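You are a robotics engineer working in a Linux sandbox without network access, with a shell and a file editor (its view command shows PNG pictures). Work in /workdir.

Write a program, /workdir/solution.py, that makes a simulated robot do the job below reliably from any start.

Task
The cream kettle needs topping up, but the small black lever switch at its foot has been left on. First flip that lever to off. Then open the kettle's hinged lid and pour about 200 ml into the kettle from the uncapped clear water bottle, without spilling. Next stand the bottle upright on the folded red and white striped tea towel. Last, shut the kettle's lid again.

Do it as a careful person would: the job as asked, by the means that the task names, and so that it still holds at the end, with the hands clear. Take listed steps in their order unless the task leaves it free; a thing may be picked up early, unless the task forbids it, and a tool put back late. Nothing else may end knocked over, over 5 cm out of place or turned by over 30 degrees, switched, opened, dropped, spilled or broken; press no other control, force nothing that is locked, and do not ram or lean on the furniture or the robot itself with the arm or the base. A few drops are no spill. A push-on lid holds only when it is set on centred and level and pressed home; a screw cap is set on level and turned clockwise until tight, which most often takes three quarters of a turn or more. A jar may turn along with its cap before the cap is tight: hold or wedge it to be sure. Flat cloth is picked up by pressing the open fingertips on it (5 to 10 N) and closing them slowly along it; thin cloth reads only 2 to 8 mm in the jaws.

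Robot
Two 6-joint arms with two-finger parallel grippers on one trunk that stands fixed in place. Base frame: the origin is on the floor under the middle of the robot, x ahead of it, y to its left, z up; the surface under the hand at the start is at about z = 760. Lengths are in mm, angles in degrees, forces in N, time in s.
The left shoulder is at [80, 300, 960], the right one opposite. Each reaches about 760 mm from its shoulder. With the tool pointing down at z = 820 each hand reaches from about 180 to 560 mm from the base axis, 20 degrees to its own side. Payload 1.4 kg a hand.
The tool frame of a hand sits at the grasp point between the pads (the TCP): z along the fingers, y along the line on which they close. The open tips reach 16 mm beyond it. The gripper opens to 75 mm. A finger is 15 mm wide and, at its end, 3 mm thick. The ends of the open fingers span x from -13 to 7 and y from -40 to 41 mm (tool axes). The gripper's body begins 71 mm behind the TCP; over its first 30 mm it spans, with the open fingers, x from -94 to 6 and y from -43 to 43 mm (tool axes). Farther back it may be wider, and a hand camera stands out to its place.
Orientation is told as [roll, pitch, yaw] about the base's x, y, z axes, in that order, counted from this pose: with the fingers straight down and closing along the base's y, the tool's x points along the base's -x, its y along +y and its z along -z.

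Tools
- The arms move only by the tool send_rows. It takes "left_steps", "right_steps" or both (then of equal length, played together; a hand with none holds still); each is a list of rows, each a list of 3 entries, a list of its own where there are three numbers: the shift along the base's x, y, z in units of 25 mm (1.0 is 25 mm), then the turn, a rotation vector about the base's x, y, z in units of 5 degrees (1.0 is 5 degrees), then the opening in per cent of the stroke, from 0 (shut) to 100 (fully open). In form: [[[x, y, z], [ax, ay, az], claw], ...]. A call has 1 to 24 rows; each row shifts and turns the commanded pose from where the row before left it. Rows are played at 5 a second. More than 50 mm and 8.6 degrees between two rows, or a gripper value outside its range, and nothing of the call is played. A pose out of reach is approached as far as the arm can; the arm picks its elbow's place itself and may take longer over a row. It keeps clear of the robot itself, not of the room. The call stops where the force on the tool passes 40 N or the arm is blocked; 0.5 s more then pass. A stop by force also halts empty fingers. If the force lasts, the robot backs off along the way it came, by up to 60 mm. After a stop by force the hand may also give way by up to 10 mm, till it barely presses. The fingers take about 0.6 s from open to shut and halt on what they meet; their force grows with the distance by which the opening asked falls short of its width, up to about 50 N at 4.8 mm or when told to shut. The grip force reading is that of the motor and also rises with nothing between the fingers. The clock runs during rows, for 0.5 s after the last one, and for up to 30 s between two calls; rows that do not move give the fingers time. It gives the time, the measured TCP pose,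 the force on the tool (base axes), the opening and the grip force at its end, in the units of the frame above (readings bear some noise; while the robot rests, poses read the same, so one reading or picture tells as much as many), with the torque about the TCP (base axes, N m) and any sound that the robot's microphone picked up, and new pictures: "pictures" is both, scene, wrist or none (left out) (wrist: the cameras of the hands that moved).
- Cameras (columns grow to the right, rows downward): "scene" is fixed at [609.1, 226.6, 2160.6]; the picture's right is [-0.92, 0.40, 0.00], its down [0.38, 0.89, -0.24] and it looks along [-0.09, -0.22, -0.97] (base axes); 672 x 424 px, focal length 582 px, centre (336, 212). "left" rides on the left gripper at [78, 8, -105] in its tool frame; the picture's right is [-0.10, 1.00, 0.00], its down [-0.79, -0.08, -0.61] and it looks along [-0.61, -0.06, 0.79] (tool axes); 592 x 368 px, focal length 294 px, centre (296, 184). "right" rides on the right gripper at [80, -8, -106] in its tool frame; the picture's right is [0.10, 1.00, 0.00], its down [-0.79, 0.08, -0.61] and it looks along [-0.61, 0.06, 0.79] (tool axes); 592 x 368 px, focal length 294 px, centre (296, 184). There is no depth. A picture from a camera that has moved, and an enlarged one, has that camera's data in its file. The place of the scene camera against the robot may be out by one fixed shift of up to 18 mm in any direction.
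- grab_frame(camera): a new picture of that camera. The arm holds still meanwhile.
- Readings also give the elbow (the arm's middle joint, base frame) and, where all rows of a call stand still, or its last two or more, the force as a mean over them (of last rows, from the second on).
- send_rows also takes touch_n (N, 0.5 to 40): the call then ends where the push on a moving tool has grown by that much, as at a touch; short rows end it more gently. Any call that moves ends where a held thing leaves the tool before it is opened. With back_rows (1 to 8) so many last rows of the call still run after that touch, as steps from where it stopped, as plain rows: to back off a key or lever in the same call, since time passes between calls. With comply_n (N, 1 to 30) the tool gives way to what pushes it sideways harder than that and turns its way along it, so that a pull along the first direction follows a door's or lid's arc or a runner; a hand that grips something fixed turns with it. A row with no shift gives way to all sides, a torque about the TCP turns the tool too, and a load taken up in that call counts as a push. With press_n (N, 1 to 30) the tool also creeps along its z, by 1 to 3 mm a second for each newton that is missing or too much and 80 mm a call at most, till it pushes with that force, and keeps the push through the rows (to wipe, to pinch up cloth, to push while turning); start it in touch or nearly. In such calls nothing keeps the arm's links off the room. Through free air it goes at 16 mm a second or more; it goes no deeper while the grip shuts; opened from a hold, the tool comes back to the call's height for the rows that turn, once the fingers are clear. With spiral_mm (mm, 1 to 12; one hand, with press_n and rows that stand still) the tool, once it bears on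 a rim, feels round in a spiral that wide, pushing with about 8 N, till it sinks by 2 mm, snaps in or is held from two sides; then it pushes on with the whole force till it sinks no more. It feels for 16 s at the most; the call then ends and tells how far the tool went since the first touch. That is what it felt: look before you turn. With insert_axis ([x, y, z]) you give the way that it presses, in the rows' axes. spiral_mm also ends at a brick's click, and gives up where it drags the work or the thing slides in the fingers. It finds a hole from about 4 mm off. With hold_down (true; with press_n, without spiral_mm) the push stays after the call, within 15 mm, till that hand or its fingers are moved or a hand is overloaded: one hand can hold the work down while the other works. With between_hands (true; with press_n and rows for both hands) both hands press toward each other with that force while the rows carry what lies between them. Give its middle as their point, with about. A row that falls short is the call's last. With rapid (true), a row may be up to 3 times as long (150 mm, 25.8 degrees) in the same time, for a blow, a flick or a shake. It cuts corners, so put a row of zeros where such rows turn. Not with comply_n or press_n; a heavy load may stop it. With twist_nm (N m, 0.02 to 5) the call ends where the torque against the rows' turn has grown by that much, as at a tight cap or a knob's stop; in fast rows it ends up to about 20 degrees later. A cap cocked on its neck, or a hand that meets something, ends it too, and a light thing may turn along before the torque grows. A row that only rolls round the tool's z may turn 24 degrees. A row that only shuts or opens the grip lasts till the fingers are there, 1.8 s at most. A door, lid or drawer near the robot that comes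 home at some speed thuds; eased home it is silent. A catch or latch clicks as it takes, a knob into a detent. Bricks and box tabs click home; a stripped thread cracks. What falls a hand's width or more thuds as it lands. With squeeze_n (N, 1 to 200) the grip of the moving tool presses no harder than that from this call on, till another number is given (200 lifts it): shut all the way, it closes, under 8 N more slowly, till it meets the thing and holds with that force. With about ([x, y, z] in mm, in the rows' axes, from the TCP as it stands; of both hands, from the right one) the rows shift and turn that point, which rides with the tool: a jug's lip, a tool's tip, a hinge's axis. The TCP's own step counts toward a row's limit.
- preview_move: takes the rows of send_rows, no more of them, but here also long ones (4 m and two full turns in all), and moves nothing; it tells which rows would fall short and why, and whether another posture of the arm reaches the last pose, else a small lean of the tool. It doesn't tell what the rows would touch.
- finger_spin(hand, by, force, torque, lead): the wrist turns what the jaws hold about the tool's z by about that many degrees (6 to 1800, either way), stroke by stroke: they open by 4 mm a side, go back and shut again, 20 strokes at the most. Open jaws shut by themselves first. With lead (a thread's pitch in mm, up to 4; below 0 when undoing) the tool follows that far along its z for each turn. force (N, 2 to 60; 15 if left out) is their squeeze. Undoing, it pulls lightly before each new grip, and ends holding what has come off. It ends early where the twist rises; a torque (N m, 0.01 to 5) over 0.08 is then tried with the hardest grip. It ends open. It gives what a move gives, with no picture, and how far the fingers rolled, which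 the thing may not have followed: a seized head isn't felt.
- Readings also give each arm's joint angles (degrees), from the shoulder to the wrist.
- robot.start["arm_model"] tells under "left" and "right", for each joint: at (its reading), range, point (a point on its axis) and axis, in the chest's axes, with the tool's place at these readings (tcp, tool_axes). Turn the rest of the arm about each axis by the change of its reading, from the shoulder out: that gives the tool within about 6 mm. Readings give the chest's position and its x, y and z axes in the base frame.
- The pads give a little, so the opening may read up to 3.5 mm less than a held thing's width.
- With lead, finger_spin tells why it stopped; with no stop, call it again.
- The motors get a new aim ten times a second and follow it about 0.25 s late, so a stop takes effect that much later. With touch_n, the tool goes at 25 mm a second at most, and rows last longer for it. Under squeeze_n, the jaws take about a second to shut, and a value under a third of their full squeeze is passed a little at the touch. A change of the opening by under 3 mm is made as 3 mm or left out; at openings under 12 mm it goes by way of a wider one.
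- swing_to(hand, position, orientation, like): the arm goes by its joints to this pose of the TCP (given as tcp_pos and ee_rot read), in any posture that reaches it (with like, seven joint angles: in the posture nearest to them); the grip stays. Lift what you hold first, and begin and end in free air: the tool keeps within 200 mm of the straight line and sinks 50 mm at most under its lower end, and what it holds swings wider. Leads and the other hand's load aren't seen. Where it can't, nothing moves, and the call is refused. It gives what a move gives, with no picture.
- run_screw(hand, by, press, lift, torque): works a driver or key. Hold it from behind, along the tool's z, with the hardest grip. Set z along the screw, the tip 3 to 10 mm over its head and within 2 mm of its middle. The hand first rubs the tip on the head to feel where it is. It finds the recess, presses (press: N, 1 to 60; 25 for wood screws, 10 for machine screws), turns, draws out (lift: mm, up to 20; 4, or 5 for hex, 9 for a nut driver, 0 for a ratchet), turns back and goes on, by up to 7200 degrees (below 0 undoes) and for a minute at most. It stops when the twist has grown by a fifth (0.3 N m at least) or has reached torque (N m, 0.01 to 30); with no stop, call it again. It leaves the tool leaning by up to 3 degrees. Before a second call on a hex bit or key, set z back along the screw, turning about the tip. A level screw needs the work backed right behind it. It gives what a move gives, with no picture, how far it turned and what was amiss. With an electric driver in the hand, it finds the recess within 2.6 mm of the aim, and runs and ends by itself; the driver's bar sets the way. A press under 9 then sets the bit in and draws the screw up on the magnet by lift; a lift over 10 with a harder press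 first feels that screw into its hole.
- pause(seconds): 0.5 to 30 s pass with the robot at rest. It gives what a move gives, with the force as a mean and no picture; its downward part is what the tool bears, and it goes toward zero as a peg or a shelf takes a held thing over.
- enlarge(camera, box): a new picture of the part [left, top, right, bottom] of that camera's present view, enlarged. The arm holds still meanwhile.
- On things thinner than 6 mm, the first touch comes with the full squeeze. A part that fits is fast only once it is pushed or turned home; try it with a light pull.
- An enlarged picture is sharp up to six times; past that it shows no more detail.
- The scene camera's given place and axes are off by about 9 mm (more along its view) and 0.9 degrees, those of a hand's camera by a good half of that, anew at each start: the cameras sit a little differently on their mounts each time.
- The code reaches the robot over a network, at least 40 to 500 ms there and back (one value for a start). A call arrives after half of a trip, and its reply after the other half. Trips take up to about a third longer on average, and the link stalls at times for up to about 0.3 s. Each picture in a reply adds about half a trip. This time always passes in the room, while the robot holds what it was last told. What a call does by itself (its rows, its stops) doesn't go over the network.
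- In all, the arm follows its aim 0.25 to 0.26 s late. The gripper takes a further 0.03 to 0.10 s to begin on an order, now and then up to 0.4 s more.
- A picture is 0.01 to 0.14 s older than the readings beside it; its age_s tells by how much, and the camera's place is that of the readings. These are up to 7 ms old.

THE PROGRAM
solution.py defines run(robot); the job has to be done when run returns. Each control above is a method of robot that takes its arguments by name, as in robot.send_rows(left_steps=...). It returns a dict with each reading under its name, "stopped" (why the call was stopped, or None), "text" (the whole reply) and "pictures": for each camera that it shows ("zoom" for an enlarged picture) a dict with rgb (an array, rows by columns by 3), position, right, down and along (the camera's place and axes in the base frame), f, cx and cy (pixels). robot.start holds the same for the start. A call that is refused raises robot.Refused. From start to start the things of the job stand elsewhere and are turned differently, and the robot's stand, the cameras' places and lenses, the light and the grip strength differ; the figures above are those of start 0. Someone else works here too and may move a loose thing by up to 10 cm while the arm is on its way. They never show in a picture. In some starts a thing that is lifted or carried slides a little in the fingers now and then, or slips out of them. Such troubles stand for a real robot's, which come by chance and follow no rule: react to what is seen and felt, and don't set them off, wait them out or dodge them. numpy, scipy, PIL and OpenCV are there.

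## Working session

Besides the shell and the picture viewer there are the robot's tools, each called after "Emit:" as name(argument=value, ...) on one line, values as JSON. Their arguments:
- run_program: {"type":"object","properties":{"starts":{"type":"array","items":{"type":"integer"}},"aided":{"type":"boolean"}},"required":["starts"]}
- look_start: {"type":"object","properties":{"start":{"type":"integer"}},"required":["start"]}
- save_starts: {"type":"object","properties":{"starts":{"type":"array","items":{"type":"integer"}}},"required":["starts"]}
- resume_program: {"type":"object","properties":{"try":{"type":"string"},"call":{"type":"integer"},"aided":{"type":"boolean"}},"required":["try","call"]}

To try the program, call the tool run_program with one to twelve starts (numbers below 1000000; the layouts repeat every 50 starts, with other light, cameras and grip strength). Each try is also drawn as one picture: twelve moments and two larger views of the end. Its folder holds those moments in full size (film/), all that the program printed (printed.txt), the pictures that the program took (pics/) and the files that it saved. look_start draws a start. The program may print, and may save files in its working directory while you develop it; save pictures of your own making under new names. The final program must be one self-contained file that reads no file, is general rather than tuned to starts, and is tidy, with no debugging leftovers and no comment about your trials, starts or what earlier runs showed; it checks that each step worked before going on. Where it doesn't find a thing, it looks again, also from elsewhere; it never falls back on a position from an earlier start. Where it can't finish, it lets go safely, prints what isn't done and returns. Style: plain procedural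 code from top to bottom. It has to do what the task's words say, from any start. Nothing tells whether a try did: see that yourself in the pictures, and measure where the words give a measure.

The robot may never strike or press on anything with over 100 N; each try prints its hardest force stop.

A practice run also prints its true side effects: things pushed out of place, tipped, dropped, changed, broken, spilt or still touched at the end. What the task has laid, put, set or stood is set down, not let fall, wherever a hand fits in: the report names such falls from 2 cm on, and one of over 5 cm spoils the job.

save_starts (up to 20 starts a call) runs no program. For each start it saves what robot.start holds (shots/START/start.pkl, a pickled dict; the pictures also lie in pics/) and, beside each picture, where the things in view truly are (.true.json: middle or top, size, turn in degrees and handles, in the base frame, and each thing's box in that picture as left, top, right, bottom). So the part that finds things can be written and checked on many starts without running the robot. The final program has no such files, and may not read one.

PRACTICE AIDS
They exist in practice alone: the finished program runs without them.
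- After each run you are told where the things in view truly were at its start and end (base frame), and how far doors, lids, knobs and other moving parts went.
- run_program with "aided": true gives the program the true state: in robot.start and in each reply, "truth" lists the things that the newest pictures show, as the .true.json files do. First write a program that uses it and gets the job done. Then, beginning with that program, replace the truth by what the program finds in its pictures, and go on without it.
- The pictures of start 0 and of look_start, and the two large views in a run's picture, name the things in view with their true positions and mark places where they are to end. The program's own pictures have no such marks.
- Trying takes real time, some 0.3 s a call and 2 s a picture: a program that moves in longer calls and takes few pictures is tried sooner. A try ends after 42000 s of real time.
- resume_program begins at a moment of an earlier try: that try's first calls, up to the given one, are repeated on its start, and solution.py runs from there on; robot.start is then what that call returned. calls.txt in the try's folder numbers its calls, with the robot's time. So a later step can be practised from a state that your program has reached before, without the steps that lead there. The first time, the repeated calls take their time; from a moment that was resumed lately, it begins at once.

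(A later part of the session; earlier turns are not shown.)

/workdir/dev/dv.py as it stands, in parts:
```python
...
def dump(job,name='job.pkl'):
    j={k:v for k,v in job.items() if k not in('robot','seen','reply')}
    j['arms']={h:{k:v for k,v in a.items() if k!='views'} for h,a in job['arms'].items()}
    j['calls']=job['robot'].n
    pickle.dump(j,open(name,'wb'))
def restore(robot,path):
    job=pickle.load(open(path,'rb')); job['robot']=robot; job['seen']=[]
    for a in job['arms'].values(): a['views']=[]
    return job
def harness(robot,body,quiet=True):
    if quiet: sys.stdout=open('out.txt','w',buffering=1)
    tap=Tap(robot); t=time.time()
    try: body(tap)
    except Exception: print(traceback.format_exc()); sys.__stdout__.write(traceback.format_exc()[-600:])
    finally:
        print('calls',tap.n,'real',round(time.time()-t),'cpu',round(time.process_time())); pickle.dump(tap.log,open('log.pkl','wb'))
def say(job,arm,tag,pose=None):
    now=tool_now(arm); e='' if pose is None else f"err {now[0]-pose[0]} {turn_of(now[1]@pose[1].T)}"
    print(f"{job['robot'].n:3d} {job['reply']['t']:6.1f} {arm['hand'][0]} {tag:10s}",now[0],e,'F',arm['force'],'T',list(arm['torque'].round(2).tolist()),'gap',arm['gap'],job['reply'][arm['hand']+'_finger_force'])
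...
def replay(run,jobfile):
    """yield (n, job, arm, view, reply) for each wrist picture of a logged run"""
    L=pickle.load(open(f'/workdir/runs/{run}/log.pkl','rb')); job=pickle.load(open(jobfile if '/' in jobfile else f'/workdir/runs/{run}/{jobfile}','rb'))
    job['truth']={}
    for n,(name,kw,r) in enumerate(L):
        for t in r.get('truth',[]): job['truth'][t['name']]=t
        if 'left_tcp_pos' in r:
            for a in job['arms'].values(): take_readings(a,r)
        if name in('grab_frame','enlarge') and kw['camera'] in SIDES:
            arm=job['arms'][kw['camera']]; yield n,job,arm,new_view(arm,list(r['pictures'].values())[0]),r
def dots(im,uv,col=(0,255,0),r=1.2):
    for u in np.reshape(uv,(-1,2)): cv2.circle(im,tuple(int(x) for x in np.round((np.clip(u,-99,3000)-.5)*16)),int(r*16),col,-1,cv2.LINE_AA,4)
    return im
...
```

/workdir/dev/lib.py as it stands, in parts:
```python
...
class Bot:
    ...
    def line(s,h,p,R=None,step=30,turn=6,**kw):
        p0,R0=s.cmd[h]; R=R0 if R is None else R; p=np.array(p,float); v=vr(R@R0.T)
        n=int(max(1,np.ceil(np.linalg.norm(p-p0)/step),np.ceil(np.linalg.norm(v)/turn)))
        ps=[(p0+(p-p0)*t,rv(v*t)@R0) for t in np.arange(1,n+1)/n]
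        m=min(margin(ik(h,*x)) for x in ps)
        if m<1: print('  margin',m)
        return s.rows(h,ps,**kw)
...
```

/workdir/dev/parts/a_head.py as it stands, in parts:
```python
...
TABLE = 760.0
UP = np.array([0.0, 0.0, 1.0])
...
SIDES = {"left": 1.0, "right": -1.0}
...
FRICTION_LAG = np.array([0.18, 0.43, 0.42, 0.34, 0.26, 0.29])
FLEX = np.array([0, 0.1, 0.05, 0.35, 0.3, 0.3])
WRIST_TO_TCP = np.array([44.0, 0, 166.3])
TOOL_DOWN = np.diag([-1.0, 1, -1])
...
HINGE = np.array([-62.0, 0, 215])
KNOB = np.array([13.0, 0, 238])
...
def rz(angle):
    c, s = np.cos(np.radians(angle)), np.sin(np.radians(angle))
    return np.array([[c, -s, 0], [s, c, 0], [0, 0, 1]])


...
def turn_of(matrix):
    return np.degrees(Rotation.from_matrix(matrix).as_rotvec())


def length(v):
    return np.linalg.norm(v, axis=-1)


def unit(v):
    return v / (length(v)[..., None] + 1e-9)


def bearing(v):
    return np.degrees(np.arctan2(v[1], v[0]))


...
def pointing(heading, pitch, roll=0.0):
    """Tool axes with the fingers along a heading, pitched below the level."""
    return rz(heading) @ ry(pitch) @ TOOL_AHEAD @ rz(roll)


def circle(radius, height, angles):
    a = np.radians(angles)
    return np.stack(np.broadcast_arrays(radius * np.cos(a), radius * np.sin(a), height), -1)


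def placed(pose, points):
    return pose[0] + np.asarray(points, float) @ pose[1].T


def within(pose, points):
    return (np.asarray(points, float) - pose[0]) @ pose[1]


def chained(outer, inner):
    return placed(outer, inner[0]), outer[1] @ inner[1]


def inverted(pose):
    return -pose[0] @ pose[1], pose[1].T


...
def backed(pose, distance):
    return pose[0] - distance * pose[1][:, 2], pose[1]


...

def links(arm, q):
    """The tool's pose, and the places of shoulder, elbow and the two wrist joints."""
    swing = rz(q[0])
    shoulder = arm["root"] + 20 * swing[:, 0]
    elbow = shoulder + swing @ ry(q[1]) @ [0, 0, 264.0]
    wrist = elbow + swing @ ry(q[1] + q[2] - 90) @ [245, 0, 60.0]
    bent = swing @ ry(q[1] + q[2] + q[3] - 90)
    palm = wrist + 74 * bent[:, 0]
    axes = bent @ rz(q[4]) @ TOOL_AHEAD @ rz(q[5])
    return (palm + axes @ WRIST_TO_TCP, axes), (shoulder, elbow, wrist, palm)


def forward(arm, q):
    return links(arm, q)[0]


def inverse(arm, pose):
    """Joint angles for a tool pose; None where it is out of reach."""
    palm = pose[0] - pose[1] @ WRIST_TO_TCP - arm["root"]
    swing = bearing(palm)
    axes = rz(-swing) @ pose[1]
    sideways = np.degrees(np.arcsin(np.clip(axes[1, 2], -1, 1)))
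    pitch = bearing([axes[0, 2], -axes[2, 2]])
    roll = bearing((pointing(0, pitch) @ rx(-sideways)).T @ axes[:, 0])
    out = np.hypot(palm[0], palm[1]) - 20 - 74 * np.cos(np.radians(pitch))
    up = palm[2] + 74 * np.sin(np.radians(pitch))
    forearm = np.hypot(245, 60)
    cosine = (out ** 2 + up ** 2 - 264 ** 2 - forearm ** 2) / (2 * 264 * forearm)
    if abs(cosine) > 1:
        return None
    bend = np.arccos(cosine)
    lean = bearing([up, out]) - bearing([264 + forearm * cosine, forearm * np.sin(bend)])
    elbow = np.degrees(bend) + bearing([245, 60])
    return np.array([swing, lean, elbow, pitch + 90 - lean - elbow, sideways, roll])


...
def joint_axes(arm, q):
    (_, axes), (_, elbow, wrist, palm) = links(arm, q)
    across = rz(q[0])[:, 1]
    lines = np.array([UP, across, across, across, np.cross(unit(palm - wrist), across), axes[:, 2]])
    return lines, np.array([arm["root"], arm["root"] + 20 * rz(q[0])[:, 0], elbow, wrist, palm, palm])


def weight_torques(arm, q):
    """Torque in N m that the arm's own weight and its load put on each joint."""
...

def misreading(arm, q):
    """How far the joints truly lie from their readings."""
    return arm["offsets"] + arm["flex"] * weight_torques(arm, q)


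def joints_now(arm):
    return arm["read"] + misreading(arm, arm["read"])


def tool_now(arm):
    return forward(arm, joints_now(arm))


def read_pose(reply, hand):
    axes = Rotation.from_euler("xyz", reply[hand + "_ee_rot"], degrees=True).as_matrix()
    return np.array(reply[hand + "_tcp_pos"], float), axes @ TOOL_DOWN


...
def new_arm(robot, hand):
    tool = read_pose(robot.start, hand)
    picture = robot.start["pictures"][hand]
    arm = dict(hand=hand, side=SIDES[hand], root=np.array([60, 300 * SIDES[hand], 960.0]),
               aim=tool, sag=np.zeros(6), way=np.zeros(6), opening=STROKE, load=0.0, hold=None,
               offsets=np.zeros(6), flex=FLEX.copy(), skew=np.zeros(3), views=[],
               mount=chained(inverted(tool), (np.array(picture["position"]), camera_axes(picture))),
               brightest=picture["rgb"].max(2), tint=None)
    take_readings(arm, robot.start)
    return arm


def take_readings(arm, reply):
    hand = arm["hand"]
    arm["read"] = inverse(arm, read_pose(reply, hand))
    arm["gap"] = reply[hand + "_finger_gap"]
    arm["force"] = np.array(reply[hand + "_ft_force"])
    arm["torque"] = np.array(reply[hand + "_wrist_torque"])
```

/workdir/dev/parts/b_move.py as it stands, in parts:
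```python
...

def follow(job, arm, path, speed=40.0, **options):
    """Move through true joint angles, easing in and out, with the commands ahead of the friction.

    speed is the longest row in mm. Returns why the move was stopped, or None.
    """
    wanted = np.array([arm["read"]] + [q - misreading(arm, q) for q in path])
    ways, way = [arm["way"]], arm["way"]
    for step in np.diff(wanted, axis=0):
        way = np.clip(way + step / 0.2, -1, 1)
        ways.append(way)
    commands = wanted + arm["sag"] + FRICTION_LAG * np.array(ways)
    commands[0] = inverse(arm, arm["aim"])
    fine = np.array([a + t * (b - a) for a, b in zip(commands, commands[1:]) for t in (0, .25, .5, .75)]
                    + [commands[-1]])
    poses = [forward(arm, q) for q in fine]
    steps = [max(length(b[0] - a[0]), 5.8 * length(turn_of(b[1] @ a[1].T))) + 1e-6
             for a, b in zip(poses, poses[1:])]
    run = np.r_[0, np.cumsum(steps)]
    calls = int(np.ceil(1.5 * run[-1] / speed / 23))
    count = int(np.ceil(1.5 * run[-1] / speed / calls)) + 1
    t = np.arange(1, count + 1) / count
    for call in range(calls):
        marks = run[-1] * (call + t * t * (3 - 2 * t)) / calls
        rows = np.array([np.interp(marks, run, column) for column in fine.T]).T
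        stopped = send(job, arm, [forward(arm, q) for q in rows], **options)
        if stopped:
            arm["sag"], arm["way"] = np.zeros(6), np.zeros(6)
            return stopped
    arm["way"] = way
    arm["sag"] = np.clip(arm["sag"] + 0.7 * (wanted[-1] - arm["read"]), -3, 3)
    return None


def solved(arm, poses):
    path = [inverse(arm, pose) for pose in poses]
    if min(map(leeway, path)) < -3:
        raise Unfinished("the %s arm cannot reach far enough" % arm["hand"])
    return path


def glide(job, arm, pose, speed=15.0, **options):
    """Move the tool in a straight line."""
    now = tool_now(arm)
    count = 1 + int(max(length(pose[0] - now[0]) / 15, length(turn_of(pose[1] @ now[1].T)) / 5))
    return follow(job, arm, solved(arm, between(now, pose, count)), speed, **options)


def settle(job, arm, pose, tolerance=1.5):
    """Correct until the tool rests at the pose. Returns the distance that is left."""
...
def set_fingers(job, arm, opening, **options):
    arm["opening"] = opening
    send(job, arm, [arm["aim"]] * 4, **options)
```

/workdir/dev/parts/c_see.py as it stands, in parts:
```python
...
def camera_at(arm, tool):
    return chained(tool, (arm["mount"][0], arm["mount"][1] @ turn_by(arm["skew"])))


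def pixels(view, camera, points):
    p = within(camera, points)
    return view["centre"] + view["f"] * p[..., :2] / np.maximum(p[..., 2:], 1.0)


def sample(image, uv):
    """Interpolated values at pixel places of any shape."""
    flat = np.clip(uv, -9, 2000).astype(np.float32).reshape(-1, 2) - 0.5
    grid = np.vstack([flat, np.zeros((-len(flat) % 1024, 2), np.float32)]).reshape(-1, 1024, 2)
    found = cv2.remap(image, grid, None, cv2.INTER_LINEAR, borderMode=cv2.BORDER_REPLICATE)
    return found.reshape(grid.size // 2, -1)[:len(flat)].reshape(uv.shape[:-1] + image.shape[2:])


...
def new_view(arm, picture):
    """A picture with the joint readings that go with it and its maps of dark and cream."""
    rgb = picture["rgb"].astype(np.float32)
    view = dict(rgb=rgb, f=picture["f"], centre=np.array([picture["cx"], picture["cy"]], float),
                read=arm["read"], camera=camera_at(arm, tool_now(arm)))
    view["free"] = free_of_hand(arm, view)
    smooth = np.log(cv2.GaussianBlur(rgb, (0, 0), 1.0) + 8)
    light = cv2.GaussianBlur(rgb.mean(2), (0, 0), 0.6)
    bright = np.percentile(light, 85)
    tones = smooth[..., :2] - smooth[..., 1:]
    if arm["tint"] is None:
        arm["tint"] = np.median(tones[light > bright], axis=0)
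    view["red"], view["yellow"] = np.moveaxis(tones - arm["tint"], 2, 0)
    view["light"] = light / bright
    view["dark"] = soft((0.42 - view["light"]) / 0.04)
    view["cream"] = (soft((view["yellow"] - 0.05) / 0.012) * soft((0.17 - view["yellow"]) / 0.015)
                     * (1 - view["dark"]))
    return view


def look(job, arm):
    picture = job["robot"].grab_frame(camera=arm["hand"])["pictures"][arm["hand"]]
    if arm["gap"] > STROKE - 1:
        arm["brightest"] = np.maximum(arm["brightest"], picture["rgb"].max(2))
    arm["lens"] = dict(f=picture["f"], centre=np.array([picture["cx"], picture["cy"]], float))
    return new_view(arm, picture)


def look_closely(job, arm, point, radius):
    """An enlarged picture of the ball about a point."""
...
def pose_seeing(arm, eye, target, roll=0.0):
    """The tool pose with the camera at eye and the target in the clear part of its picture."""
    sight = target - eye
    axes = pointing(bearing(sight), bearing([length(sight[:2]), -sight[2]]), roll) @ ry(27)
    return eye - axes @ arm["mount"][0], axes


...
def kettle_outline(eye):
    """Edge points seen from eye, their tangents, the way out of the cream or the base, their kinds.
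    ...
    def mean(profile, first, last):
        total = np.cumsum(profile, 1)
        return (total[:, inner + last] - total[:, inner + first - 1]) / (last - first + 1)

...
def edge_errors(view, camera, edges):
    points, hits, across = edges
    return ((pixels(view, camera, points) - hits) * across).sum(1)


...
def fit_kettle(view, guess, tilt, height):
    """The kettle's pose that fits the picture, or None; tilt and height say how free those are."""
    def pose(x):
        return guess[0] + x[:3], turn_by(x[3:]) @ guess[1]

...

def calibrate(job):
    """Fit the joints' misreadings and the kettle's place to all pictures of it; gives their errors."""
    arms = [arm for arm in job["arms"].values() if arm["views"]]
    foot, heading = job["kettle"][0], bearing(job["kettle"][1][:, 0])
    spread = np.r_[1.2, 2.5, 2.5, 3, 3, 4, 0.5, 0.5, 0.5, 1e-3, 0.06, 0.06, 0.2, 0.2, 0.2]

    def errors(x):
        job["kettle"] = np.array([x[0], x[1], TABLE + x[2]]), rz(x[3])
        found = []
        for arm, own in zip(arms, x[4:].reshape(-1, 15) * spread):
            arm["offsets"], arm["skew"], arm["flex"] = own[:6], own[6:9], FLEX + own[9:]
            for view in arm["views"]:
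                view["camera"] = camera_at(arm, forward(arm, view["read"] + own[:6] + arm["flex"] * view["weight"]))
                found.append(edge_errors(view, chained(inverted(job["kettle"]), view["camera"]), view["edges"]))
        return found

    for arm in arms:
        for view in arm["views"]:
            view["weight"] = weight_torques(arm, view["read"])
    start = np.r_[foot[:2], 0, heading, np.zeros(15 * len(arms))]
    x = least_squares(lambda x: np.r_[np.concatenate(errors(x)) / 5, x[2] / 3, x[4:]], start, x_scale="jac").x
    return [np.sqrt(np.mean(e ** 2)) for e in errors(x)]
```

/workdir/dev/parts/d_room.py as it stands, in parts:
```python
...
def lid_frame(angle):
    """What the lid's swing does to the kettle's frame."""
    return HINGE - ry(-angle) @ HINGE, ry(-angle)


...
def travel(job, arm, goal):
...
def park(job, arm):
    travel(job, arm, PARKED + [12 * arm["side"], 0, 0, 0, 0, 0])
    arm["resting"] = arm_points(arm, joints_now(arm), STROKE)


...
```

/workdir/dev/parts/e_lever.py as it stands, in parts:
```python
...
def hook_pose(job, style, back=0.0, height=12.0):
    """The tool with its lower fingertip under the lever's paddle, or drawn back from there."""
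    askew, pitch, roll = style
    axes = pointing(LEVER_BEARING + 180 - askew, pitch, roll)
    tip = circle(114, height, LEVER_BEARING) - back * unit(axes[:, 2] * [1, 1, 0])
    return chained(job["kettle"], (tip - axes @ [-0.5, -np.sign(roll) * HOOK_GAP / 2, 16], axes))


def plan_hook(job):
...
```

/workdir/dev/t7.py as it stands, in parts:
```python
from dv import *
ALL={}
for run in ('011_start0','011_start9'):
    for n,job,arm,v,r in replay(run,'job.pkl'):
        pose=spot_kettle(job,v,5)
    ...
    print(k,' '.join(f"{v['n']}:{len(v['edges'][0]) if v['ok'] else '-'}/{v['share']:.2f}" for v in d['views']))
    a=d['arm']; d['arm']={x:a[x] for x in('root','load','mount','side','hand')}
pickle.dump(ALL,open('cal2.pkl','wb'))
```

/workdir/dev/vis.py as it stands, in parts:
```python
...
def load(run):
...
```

View /workdir/dev/s.png

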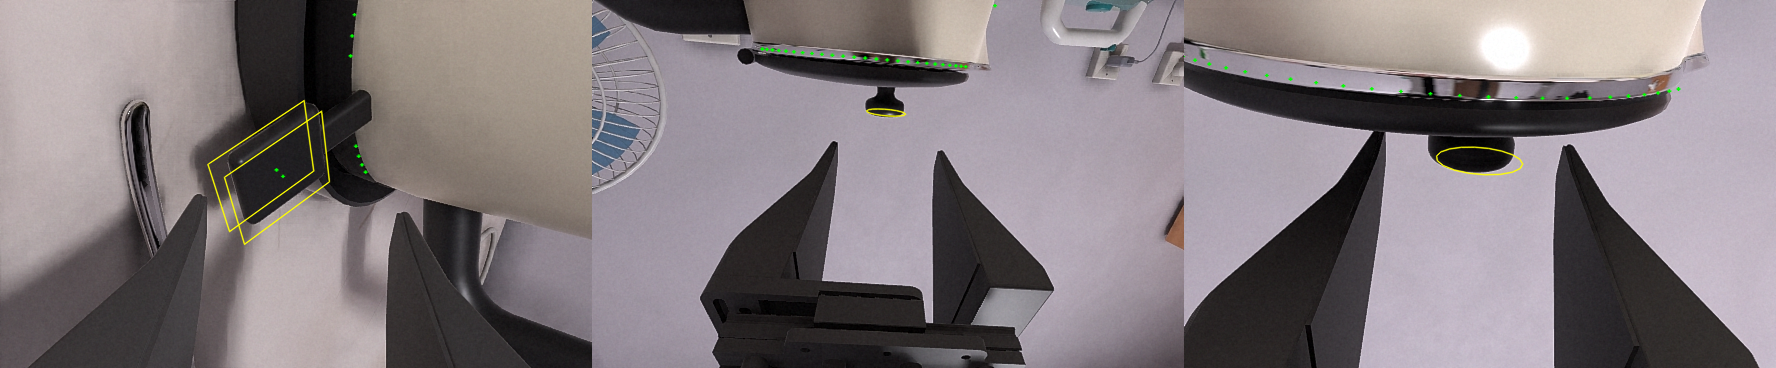

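```bash
cd /workdir/dev; python3 - <<'EOF'
p='parts/a_head.py'; s=open(p).read()
s=s.replace("FLEX = np.array([0, 0.1, 0.05, 0.35, 0.3, 0.3])\n","BACKLASH = np.array([0.12, 0.06, 0.02, 0.02, 0.02, 0.0])\n")
s=s.replace('''def misreading(arm, q):
    """How far the joints truly lie from their readings."""
    return arm["offsets"] + arm["flex"] * weight_torques(arm, q)


def joints_now(arm):
    return arm["read"] + misreading(arm, arm["read"])


def tool_now(arm):
    return forward(arm, joints_now(arm))
''','''def misreading(arm, q):
    """How far the joints truly lie from their readings."""
    return arm["offsets"] + arm["flex"] * weight_torques(arm, q)


def joints_now(arm):
    return arm["read"] + misreading(arm, arm["read"]) + arm["slack"]


def tool_now(arm):
    return forward(arm, joints_now(arm))
''')
s=s.replace('''offsets=np.zeros(6), flex=FLEX.copy(), skew=np.zeros(3), views=[],''','''offsets=np.zeros(6), flex=np.zeros(6), slack=np.zeros(6), skew=np.zeros(3), views=[],''')
s=s.replace('''    arm["read"] = inverse(arm, read_pose(reply, hand))
''','''    read = inverse(arm, read_pose(reply, hand), WRIST_TO_TCP)
    moved = read - arm.get("read", read)
    arm["slack"] = np.clip(arm["slack"] - moved * (abs(moved) > 0.1), -BACKLASH, BACKLASH)
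    arm["read"] = read
''')
s=s.replace('''def links(arm, q):
    """The tool's pose, and the places of shoulder, elbow and the two wrist joints."""''','''def links(arm, q, hand=None):
    """The tool's pose, and the places of shoulder, elbow and the two wrist joints.

    hand is the way from the wrist to the TCP; without it, the way that was measured is taken.
    """''')
s=s.replace("return (palm + axes @ WRIST_TO_TCP, axes), (shoulder","return (palm + axes @ (arm[\"tcp\"] if hand is None else hand), axes), (shoulder")
s=s.replace('''def forward(arm, q):
    return links(arm, q)[0]


def inverse(arm, pose):''','''def forward(arm, q, hand=None):
    return links(arm, q, hand)[0]


def inverse(arm, pose, hand=None):''')
s=s.replace('palm = pose[0] - pose[1] @ WRIST_TO_TCP - arm["root"]','palm = pose[0] - pose[1] @ (arm["tcp"] if hand is None else hand) - arm["root"]')
s=s.replace('aim=tool, sag=','tcp=WRIST_TO_TCP, aim=tool, sag=')
open(p,'w').write(s)
p='parts/b_move.py'; s=open(p).read()
s=s.replace('inverse(arm, arm["aim"])','inverse(arm, arm["aim"], WRIST_TO_TCP)').replace('[forward(arm, q) for q in rows]','[forward(arm, q, WRIST_TO_TCP) for q in rows]')
s=s.replace('[q - misreading(arm, q) for q in path]','[q - misreading(arm, q) - arm["slack"] for q in path]')
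open(p,'w').write(s)
p='parts/c_see.py'; s=open(p).read()
s=s.replace('read=arm["read"], camera=','read=arm["read"] + arm["slack"], camera=')
i=s.index('def calibrate'); s=s[:i]+'''def calibrate(job):
    """Fit the joints' misreadings and the kettle's place to all pictures of it; gives their errors."""
    arms = [arm for arm in job["arms"].values() if arm["views"]]
    foot, heading = job["kettle"][0], bearing(job["kettle"][1][:, 0])
    spread = np.r_[1.2, 2, 2, 2.5, 2.5, 4, 1e-3, 0.08, 0.1, 0.3, 0.3, 0.3, 0.4, 0.4, 0.4, 1.5, 1, 2.5]

    def errors(x):
        job["kettle"] = np.array([x[0], x[1], TABLE + x[2]]), rz(x[3])
        found = []
        for arm, own in zip(arms, x[4:].reshape(len(arms), -1) * spread):
            arm.update(offsets=own[:6], flex=own[6:12], skew=own[12:15], tcp=WRIST_TO_TCP + own[15:])
            for view in arm["views"]:
                view["camera"] = camera_at(arm, forward(arm, view["read"] + own[:6] + own[6:12] * view["weight"]))
                found.append(edge_errors(view, chained(inverted(job["kettle"]), view["camera"]), view["edges"]))
        return found

    for arm in arms:
        for view in arm["views"]:
            view["weight"] = weight_torques(arm, view["read"])
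    start = np.r_[foot[:2], 0, heading, np.zeros(len(spread) * len(arms))]
    x = least_squares(lambda x: np.r_[np.concatenate(errors(x)) / 3, x[2] / 1.5, x[4:]], start, x_scale="jac").x
    return [np.sqrt(np.mean(e ** 2)) for e in errors(x)]

'''
open(p,'w').write(s)
p='dv.py'; s=open(p).read()
s=s.replace("job['truth']={}\n","job['truth']={}\n    for a in job['arms'].values(): a.setdefault('slack',np.zeros(6)); a.setdefault('tcp',WRIST_TO_TCP)\n")
open(p,'w').write(s)
EOF
sed -i "s/for x in('root','load','mount','side','hand')/for x in('root','load','mount','side','hand','tcp')/" t7.py; python3 t7.py >/dev/null
cat > t9.py <<'EOF'
from dv import *
ALL=pickle.load(open('cal2.pkl','rb')); rng=np.random.default_rng(0)
for run in('011_start0','011_start9'):
    K=ALL[run,'left']['K']; job=dict(kettle=K,arms={h:ALL[run,h]['arm'] for h in SIDES}); V={}
    for h,arm in job['arms'].items():
        V[h]=[v for v in ALL[run,h]['views'] if v['ok'] and v['share']>.7 and length(placed(K,v['cam'][0])-chained(forward(arm,v['read']),arm['mount'])[0])<70]; arm['views']=V[h]
    e=calibrate(job); print(run,job['kettle'][0]-K[0],np.mean(e).round(2))
    R,Lf=job['arms']['right'],job['arms']['left']
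    tests=[(R,inverse(R,hook_pose(job,(20,35,90)))),(R,inverse(R,chained(K,(KNOB,pointing(-75,15))))),(Lf,inverse(Lf,(K[0]+[-20,125,275],pointing(-20,8,80))))]
    def ev(): return [chained(inverted(job['kettle']),forward(a,q+misreading(a,q))) for a,q in tests]
    ref=ev()
    for N in (7,10,14):
        out=[]
        for t in range(4):
            for h,arm in job['arms'].items():
                ch=[V[h][rng.integers(len(V[h]))]]
                while len(ch)<N: ch.append(max(V[h],key=lambda v:min(length((v['read']-c['read'])*[1,1,1,1,1,.5]) for c in ch)))
                arm['views']=ch
            calibrate(job); out.append([x for a,b in zip(ev(),ref) for x in(length(a[0]-b[0]),length(turn_of(a[1]@b[1].T)))])
        print(N,np.round(np.mean(out,0),2).tolist(),np.round(np.max(out,0),2).tolist())
EOF
time python3 t9.py
```

```text
011_start0 [ 4.8 -1.3 -2.7] 0.63
7 [1.04, 0.38, 2.07, 0.33, 1.54, 0.57] [2.0, 0.47, 3.06, 0.44, 1.77, 0.62]
10 [0.72, 0.37, 0.98, 0.3, 1.06, 0.27] [1.1, 0.58, 1.19, 0.54, 1.32, 0.33]
14 [0.89, 0.22, 0.62, 0.22, 0.69, 0.19] [1.1, 0.39, 0.75, 0.37, 0.78, 0.24]
011_start9 [-1.7 -2.5  0.3] 0.64
7 [3.15, 0.38, 3.85, 0.35, 1.22, 0.22] [3.37, 0.48, 5.14, 0.56, 1.58, 0.3]
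10 [1.98, 0.25, 1.93, 0.24, 0.81, 0.11] [2.73, 0.34, 2.18, 0.32, 1.05, 0.22]
14 [0.87, 0.12, 0.94, 0.11, 0.76, 0.19] [0.94, 0.2, 1.46, 0.2, 0.84, 0.22]
real	0m9.139s
user	0m16.826s
sys	0m0.060s
```

```bash
cd /workdir/dev; python3 - <<'EOF'
p='parts/a_head.py'; s=open(p).read()
s=s.replace("BACKLASH =","STIFFNESS = np.radians([80.0, 80, 80, 12, 12, 12])\nBACKLASH =")
s=s.replace('''def misreading(''','''def give_under(arm, q, force, point):
    """How far the joints must be commanded beyond q for the hand to push with a force at a point."""
    lines, pivots = joint_axes(arm, q)
    return (np.cross((point - pivots) / 1000, force) * lines).sum(1) / STIFFNESS


def misreading(''')
open(p,'w').write(s)
p='parts/b_move.py'; s=open(p).read()
s=s.replace('''def follow(job, arm, path, speed=40.0, **options):''','''def follow(job, arm, path, speed=40.0, push=None, **options):''')
s=s.replace('''    speed is the longest row in mm. Returns''','''    speed is the longest row in mm. push is the force to end with where the hand is in touch with
    something; such a move learns nothing about the joints' sag. Returns''')
s=s.replace('''    commands[0] = inverse''','''    extra = np.zeros(6) if push is None else give_under(arm, path[-1], push, forward(arm, path[-1])[0])
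    commands += np.linspace(arm["extra"], extra, len(commands))
    commands[0] = inverse''')
s=s.replace('''            arm["sag"], arm["way"] = np.zeros(6), np.zeros(6)
''','''            arm.update(sag=np.zeros(6), way=np.zeros(6), extra=np.zeros(6))
''')
s=s.replace('''    arm["way"] = way
    arm["sag"] = np.clip(arm["sag"] + 0.7 * (wanted[-1] - arm["read"]), -3, 3)
''','''    arm["way"], arm["extra"] = way, extra
    if push is None:
        arm["sag"] = np.clip(arm["sag"] + 0.7 * (wanted[-1] - arm["read"]), -8, 8)
''')
open(p,'w').write(s)
p='parts/a_head.py'; s=open(p).read()
s=s.replace('way=np.zeros(6), opening','way=np.zeros(6), extra=np.zeros(6), opening'); open(p,'w').write(s)
EOF
cat > mkjob.py <<'EOF'
from dv import *
ALL=pickle.load(open('cal2.pkl','rb'))
for run in('011_start0','011_start9'):
    job=pickle.load(open(f'../runs/{run}/job.pkl','rb')); K=job['kettle']
    for h,arm in job['arms'].items():
        arm.update(slack=np.zeros(6),tcp=WRIST_TO_TCP,extra=np.zeros(6))
        arm['views']=[v for v in ALL[run,h]['views'] if v['ok'] and v['share']>.7 and length(placed(K,v['cam'][0])-chained(forward(arm,v['read']),arm['mount'])[0])<70]
    calibrate(job); job['bottle']=job['bottle']+job['kettle'][0]-K[0]
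    pickle.dump(job,open(f'../runs/{run}/cal.pkl','wb')); print(job['calls'])
EOF
python3 mkjob.py
cat > ../solution.py <<'EOF'
import sys; sys.path.insert(0,'/workdir/dev')
from dv import *
def body(robot):
    job=restore(robot,'/workdir/runs/011_start0/cal.pkl')
    T=lambda n:robot.truth[n]['now']
    K=job['kettle']; arm=job['arms']['left']; B=job['bottle']
    for eye,tg,zs in ((B+[-200,40,130],B+[0,0,110],[(110,125),(30,45),(130,45),(190,35)]),(B+[-190,80,200],B+[0,0,150],[(110,125),(130,45),(195,30)])):
        travel(job,arm,inverse(arm,pose_seeing(arm,eye,tg))); look(job,arm); print(robot.n,'bottle')
        for z,r in zs: look_closely(job,arm,B+[0,0,z],r)
    park(job,arm)
    arm=job['arms']['right']
    for eye,tg,zs in (([0,290,225],[0,0,150],[([0,0,215],55),(KNOB,25)]),([75,250,95],[0,0,90],[(circle(105,30,120),35)])):
        travel(job,arm,inverse(arm,pose_seeing(arm,placed(K,eye),placed(K,tg)))); look(job,arm); print(robot.n,'kettle')
        for z,r in zs: look_closely(job,arm,placed(K,z),r)
    arm,style=plan_hook(job)
    set_fingers(job,arm,HOOK_GAP)
    p=hook_pose(job,style,45,60); travel(job,arm,inverse(arm,p)); say(job,arm,'pre',p)
    p=hook_pose(job,style,25,24); glide(job,arm,p); settle(job,arm,p,2.5); say(job,arm,'near',p); look(job,arm)
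    p=hook_pose(job,style,0,12); glide(job,arm,p,8,push=np.zeros(3)); say(job,arm,'under',p)
    look(job,arm); print('lever',T('kettle switch'))
    d=unit(UP+0.35*unit(p[1][:,2]*[1,1,0]))
    for f in range(2,17,2):
        glide(job,arm,hook_pose(job,style,0,14),10,push=f*d); say(job,arm,f'F{f}',p)
        heard='click' in job['reply']['text']
        look(job,arm); print('lever',T('kettle switch'),robot.truth['kettle']['centre'])
        if heard: break
    p=hook_pose(job,style,0,20); glide(job,arm,p,30,push=np.zeros(3)); say(job,arm,'relax',p)
    p=hook_pose(job,style,30,28); glide(job,arm,p); say(job,arm,'near',p); look(job,arm); print('lever',T('kettle switch'))
    p=hook_pose(job,style,45,60); glide(job,arm,p)
    def kp(ang,h=15,pitch=12,back=0,up=0):
        axes=pointing(-90+h,pitch)
        return backed(chained(job['kettle'],chained(lid_frame(ang),(KNOB+up*UP-axes@[-4,0,0],axes))),back)
    set_fingers(job,arm,50)
    p=kp(0,back=50,up=6); travel(job,arm,inverse(arm,p)); settle(job,arm,p,2.5); say(job,arm,'preknob',p); look(job,arm)
    p=kp(0); glide(job,arm,p,8); settle(job,arm,p,2); say(job,arm,'knob',p); look(job,arm)
    set_fingers(job,arm,0); say(job,arm,'grip',p)
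    dump(job)
    d=K[1]@unit(np.cross(KNOB-HINGE,[0,1,0]))
    for f in range(1,15):
        glide(job,arm,p,10,push=f*d); say(job,arm,f'F{f}',p); look(job,arm); print('lid',T('kettle lid'),robot.truth['kettle']['centre'])
        if T('kettle lid')>5 or arm['gap']<5: break
    a=T('kettle lid'); p=kp(a); glide(job,arm,p,20,push=np.zeros(3)); say(job,arm,'relax',p); look(job,arm); print('lid',T('kettle lid'))
    for b in (30,45,60,72,82):
        if b<a+3: continue
        follow(job,arm,solved(arm,[kp(x) for x in np.linspace(a,b,6)[1:]]),10,push=np.zeros(3)); a=b; say(job,arm,f'a{a}',kp(a)); look(job,arm); print('lid',T('kettle lid'),robot.truth['kettle']['centre'])
        set_fingers(job,arm,34); robot.pause(seconds=2); look(job,arm); print('  let go: lid',T('kettle lid'))
        set_fingers(job,arm,0)
    dump(job,'job2.pkl')
def run(robot): harness(robot,body)
EOF
```

```text
143
152
```

Emit:
resume_program(try="runs/011_start0", call=143, aided=true)

```text
start 0: the program ran to its end; ended at 435 s after 83 calls; force stops 0; side effects: kettle tipped; spilled 495 ml or g; kettle was pushed out of place; something was spilt; picture: runs/012_start0/film.png
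truly, at the start (base frame, mm): kettle switch middle [604.0, -165.0, 789.0], turned to 14.0 degrees (shut 0.0, open 14.0); kettle lid middle [701.0, -113.0, 975.0], turned to -0.0 degrees (shut 0.0, open 82.0); water bottle middle [534.0, 203.0, 866.0], turned 98.0 degrees; kettle middle [700.0, -141.0, 874.0], turned -90.0 degrees; folded tea towel middle [405.0, -193.0, 768.0], turned -27.0 degrees; lid middle [450.0, -350.0, 766.0], turned -90.0 degrees; lid middle [400.0, -500.0, 913.0], turned -90.0 degrees; coffee jar middle [400.0, -500.0, 841.0], turned -90.0 degrees; dial middle [530.0, -450.0, 808.0], turned to 0.0 degrees (shut 0.0, open 355.0); kitchen timer middle [530.0, -450.0, 777.0], turned -90.0 degrees; teaspoon middle [590.0, -220.0, 767.0], turned -78.0 degrees; sponge middle [640.0, -510.0, 776.0]; kettle base middle [700.0, -110.0, 771.0], turned -90.0 degrees; mobile phone middle [625.0, 575.0, 765.0], turned 76.0 degrees; table ironing board middle [765.0, 250.0, 768.0], turned -90.0 degrees; creased handkerchief middle [768.0, 247.0, 777.0], its own corners [[626.0, 385.0, 778.0], [628.0, 126.0, 780.0], [893.0, 120.0, 777.0], [891.0, 379.0, 781.0]], 100% lying open
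truly, at the end (base frame, mm): kettle switch middle [792.0, -249.0, 916.0], turned to -0.0 degrees (shut 0.0, open 14.0); kettle lid middle [955.0, -166.0, 817.0], turned to 0.0 degrees (shut 0.0, open 82.0); water bottle middle [534.0, 203.0, 866.0], turned 98.0 degrees; kettle middle [853.0, -186.0, 827.0], turned -100.0 degrees; folded tea towel middle [405.0, -193.0, 768.0], turned -27.0 degrees; kettle base middle [703.0, -107.0, 771.0], turned -93.0 degrees; spray bottle trigger middle [764.0, -474.0, 985.0], turned to -0.0 degrees (shut 0.0, open 20.0); teaspoon middle [590.0, -220.0, 767.0], turned -78.0 degrees; kettle cord middle [870.0, -121.0, 771.0]; desk fan vanes middle [925.0, -431.0, 1025.0], turned to 0.0 degrees (shut 0.0, open 180.0); spray bottle middle [770.0, -510.0, 895.0], turned -80.0 degrees; desk fan speed dial middle [897.0, -423.0, 807.0], turned to 0.0 degrees (shut 0.0, open 120.0); dial middle [530.0, -450.0, 808.0], turned to 0.0 degrees (shut 0.0, open 355.0); desk fan middle [965.0, -441.0, 959.0], turned -105.0 degrees; kitchen timer middle [530.0, -450.0, 777.0], turned -90.0 degrees; kettle plug middle [992.0, -18.0, 781.0], turned -79.0 degrees
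truly, parts that move: kettle switch turns from 0 (shut) to 14 (open) degrees: 14 at the start, 0 to 14 on the way, -0 at the end; kettle lid turns from 0 (shut) to 82 (open) degrees: -0 at the start, -0 to -0 on the way, 0 at the end; dial turns from 0 (shut) to 355 (open) degrees: 0 at the start, 0 to 0 on the way, 0 at the end; spray bottle trigger turns from 0 (shut) to 20 (open) degrees: -0 at the start, -0 to -0 on the way, -0 at the end; desk fan speed dial turns from 0 (shut) to 120 (open) degrees: 0 at the start, 0 to 0 on the way, 0 at the end; desk fan vanes turns from 0 (shut) to 180 (open) degrees: 0 at the start, 0 to 0 on the way, 0 at the end
```

```bash
cd /workdir/runs; d=$(ls -d */ | tail -1); cat ${d}out.txt | sed 's/ T \[[^]]*\]//' | cut -c1-150; ls ${d}pics | grep png | tr '\n' ' '
```

```text
2 bottle
8 bottle
14 kettle
18 kettle
hook right ((20, 35, 90), np.float64(29.206359047333407), np.float64(9.381588375877527))
 22  336.4 r pre        [ 561.9 -174.5  847.8] err [-0.7  2.5  2.4] [-0.3  0.1  0.2] F [0.8 0.7 0.8] gap 46.1 0.1
 23  338.2 r near       [ 582.4 -173.5  810.6] err [ 0.1 -0.2  1.2] [ 0.1 -0.  -0.3] F [-3.6  0.3  2.3] gap 46.1 0.1
 25  340.6 r under      [ 607.2 -170.3  798. ] err [ 0.4 -1.7  0.6] [ 0.3 -0.2  0.1] F [-4.8  0.1  2.5] gap 46.1 0.1
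lever 14.0
 27  342.8 r F2         [ 608.3 -170.6  798.4] err [ 1.5 -2.   1.1] [ 0.1 -0.1  0. ] F [-0.3  0.4 -4. ] gap 46.1 0.5
lever 13.9 [700.0, -141.0, 874.0]
 29  344.6 r F4         [ 608.3 -169.4  799.1] err [ 1.5 -0.8  1.8] [ 0.1 -0.2 -0.1] F [ 2.6 -1.7 -3.6] gap 46.3 1.7
lever 13.6 [700.0, -141.0, 874.0]
 31  347.8 r F6         [ 609.7 -168.5  802.1] err [2.9 0.1 4.8] [-0.1 -0.5 -0.2] F [-5.1 -1.9 -8.7] gap 46.8 4.1
lever 13.2 [700.0, -141.0, 874.0]
   ! 33 send_rows None ['heard: click']
 33  351.6 r F8         [ 679.9 -155.2  944.3] err [ 73.1  13.4 147. ] [  7.3 -26.1  -0.7] F [-1.7 -0.2 -4.2] gap 46.1 0.0
lever -0.0 [838.0, -186.0, 828.0]
 35  354.5 r relax      [ 609.3 -164.9  834.6] err [ 2.5  3.7 29.3] [ 1.3 -3.7  0.7] F [1.5 0.3 0.3] gap 46.1 0.1
 36  356.6 r near       [ 578.7 -171.7  840.5] err [ 1.3  2.5 27.1] [ 1.1 -3.5  0.3] F [ 4.4  1.2 -4.3] gap 46.1 0.0
lever -0.0
 44  371.8 r preknob    [ 656.1 -111.2 1007.2] err [-0.7  0.2 -0.6] [ 0.1  0.2 -0. ] F [-7.8 -3.4 -1.1] gap 49.9 0.1
 46  375.1 r knob       [705.3 -97.4 991.1] err [ 1.5  0.7 -0.3] [ 0.3 -0.2 -0.2] F [-10.9  -2.9  -1.4] gap 49.9 0.0
 48  377.1 r grip       [705.3 -97.4 991.3] err [ 1.4  0.7 -0.1] [ 0.3 -0.2 -0.2] F [-5.4 -1.6  0. ] gap 0.0 37.6
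 49  378.6 r F1         [706.3 -99.5 992.5] err [ 2.5 -1.4  1.1] [ 0.2 -0.6 -0.4] F [ 5.6  3.  -0.8] gap 0.0 37.3
lid 0.0 [853.0, -186.0, 827.0]
 51  379.9 r relax      [704.5 -98.6 988.8] err [ 0.7 -0.5 -2.6] [-0.1  0.  -0.1] F [4.6 1.7 0. ] gap 0.0 36.9
lid 0.0
 54  387.6 r a30        [ 705.9 -117.1 1014.3] err [  1.8   0.5 -11.9] [ 0.4 -0.7 -0.4] F [-0.8 -0.6 -0.2] gap 0.0 37.1
lid 0.0 [853.0, -186.0, 827.0]
  let go: lid 0.0
 60  398.5 r a45        [ 705.8 -133.5 1036.8] err [ 1.5 -0.1 -1.9] [ 0.8 -2.  -0.8] F [1.3 1.1 0.6] gap 0.0 39.0
lid 0.0 [853.0, -186.0, 827.0]
  let go: lid 0.0
 66  408.8 r a60        [ 702.2 -151.2 1048.5] err [-2.3  0.8  1.9] [ 1.4 -3.3 -1.2] F [-1.8  1.   1.6] gap 0.0 38.7
lid 0.0 [853.0, -186.0, 827.0]
  let go: lid 0.0
 72  418.5 r a72        [ 701.5 -166.6 1051.1] err [-3.2  1.3  1.8] [ 1.4 -3.6 -1.6] F [ 0.1 -0.1  1.4] gap 0.0 38.5
lid 0.0 [853.0, -186.0, 827.0]
  let go: lid 0.0
 78  428.1 r a82        [ 700.2 -180.9 1052.3] err [-4.7  0.4  3.2] [ 2.1 -3.9 -2.4] F [-5.  -0.7  3.3] gap 0.0 38.3
lid 0.0 [853.0, -186.0, 827.0]
  let go: lid 0.0
calls 83 real 1255 cpu 2
179_left.png 180_zoom.png 181_zoom.png 182_zoom.png 183_zoom.png 185_left.png 186_zoom.png 187_zoom.png 188_zoom.png 191_right.png 192_zoom.png 193_zoom.png 196_right.png 197_zoom.png 202_right.png 204_right.png 206_right.png 208_right.png 211_right.png 213_right.png 216_right.png 225_right.png 227_right.png 230_right.png 232_right.png 236_right.png 239_right.png 242_right.png 245_right.png 249_right.png 252_right.png 255_right.png 258_right.png 261_right.png 265_right.png 
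```

```bash
cd /workdir/dev
cat > t6.py <<'EOF'
from dv import *
ims=[]
def rectify(v,cam,origin,w,z0,z1,s):
    side=unit(np.cross(UP,cam[0]-origin)); X,Z=np.meshgrid(np.arange(-w,w,1/s),np.arange(z1,z0,-1/s))
    im=sample(v['rgb'],pixels(v,cam,origin+X[...,None]*side+Z[...,None]*UP)).astype(np.uint8).copy()
    for x in range(-w//10*10+10,w,10): cv2.line(im,(int((x+w)*s),0),(int((x+w)*s),8),(0,255,0)); cv2.putText(im,str(x),(int((x+w)*s)-8,20),0,.35,(0,255,0))
    for z in range(z0//5*5+5,z1,5): cv2.line(im,(0,int((z1-z)*s)),(10,int((z1-z)*s)),(0,255,0)); cv2.putText(im,str(z),(12,int((z1-z)*s)+4),0,.35,(0,255,0))
    return im
for n,job,arm,v,r in replay('012_start0','../runs/011_start0/cal.pkl'):
    if n in(14,18):
        K=fit_kettle(v,job['kettle'],.6,5); print(n,K[0]-job['kettle'][0],v['share'],within(K,v['camera'][0]))
    if n==15: a=rectify(v,chained(inverted(K),v['camera']),np.zeros(3),85,195,250,9)
    if n==19:
        im=v['rgb'].astype(np.uint8); cam=chained(inverted(K),v['camera'])
        for z in(3.5,-3.5): lines(im,pixels(v,cam,(np.array([(24,-13,z),(57,-13,z),(57,13,z),(24,13,z)])@ry(14).T+LEVER_PIVOT)@rz(120).T),(255,255,0))
        dots(im,pixels(v,cam,kettle_outline(cam[0])[0])); b=cv2.resize(im,(765,476))
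    if n==26: c=cv2.resize(v['rgb'].astype(np.uint8),(765,476))
cv2.imwrite('s.png',np.vstack([a,np.hstack([b,c])])[...,::-1])
EOF
python3 t6.py
```

```text
14 [1.4 1.7 0.2] 0.8028169014084507 [  5.5 290.9 230.3]
18 [-1.7  0.4  2.6] 0.8260869565217391 [ 72.2 249.6  96. ]
```

View /workdir/dev/s.png

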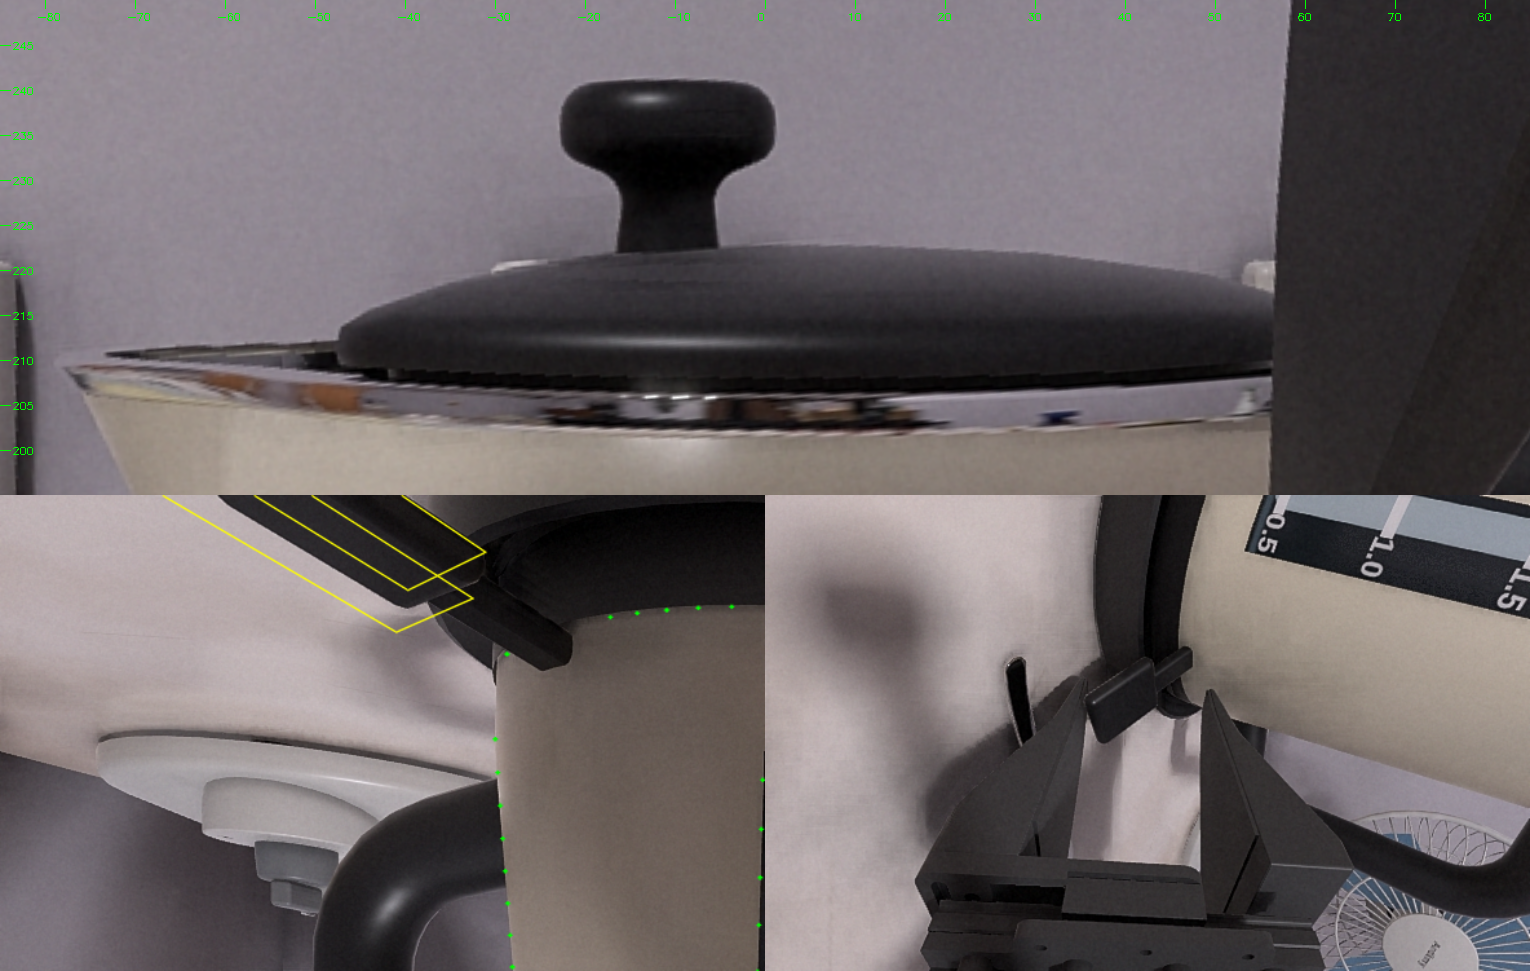

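```bash
cd /workdir/dev; sed -i 's/^KNOB = .*/KNOB = np.array([11.0, 0, 236.7])/; s/^HINGE = .*/HINGE = np.array([-62.0, 0, 214])/; s/^RIM = .*/RIM = 212.0/' parts/a_head.py
cat > ../solution.py <<'EOF'
import sys; sys.path.insert(0,'/workdir/dev')
from dv import *
def body(robot):
    job=restore(robot,'/workdir/runs/011_start0/cal.pkl')
    T=lambda n:robot.truth[n]['now']
    K=job['kettle']; arm=job['arms']['right']; style=(20,33,90)
    def tr(n): look(job,arm); print('    ',n,T(n),robot.truth['kettle']['centre'],robot.truth['kettle']['tilt'],robot.truth['kettle']['yaw'],round(time.time()-t0))
    t0=time.time()
    set_fingers(job,arm,HOOK_GAP)
    p=hook_pose(job,style,45,60); travel(job,arm,inverse(arm,p)); say(job,arm,'pre',p)
    p=hook_pose(job,style,25,24); glide(job,arm,p); settle(job,arm,p,2.5); say(job,arm,'near',p)
    p=hook_pose(job,style,0,12); glide(job,arm,p,8,push=np.zeros(3)); say(job,arm,'under',p)
    glide(job,arm,p,10,push=2*UP); say(job,arm,'F2',p); tr('kettle switch')
    for f in (8,15,22,30,40,50):
        set_fingers(job,arm,0,squeeze_n=f); say(job,arm,f'sq{f}',p)
        heard='click' in job['reply']['text']; tr('kettle switch')
        if heard: break
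    p=hook_pose(job,style,0,20); glide(job,arm,p,30,push=np.zeros(3)); say(job,arm,'relax',p)
    set_fingers(job,arm,HOOK_GAP,squeeze_n=200)
    p=hook_pose(job,style,30,28); glide(job,arm,p); say(job,arm,'near',p); tr('kettle switch')
    p=hook_pose(job,style,45,60); glide(job,arm,p)
    def kp(ang,h=15,pitch=12,back=0,up=0):
        axes=pointing(-90+h,pitch)
        return backed(chained(job['kettle'],chained(lid_frame(ang),(KNOB+up*UP-axes@[-2,0,0],axes))),back)
    set_fingers(job,arm,50)
    p=kp(0,back=50,up=6); travel(job,arm,inverse(arm,p)); settle(job,arm,p,2.5); say(job,arm,'preknob',p); look(job,arm)
    p=kp(0); glide(job,arm,p,8); settle(job,arm,p,2); say(job,arm,'knob',p); look(job,arm)
    set_fingers(job,arm,0); say(job,arm,'grip',p)
    dump(job); a=0
    for b in (5,10,15,20,25,30,45,60,72,82):
        follow(job,arm,solved(arm,[kp(x) for x in np.linspace(a,b,4)[1:]]),10,push=np.zeros(3)); a=b; say(job,arm,f'a{a}',kp(a)); tr('kettle lid')
        if arm['gap']<5 or robot.truth['kettle']['tilt']>3 or (b>=30 and T('kettle lid')<5): return
        if b in(30,45,60,82):
            set_fingers(job,arm,40); robot.pause(seconds=1); tr('kettle lid')
            set_fingers(job,arm,0)
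    dump(job,'job2.pkl')
def run(robot): harness(robot,body)
EOF
```

```text
(no output)
```

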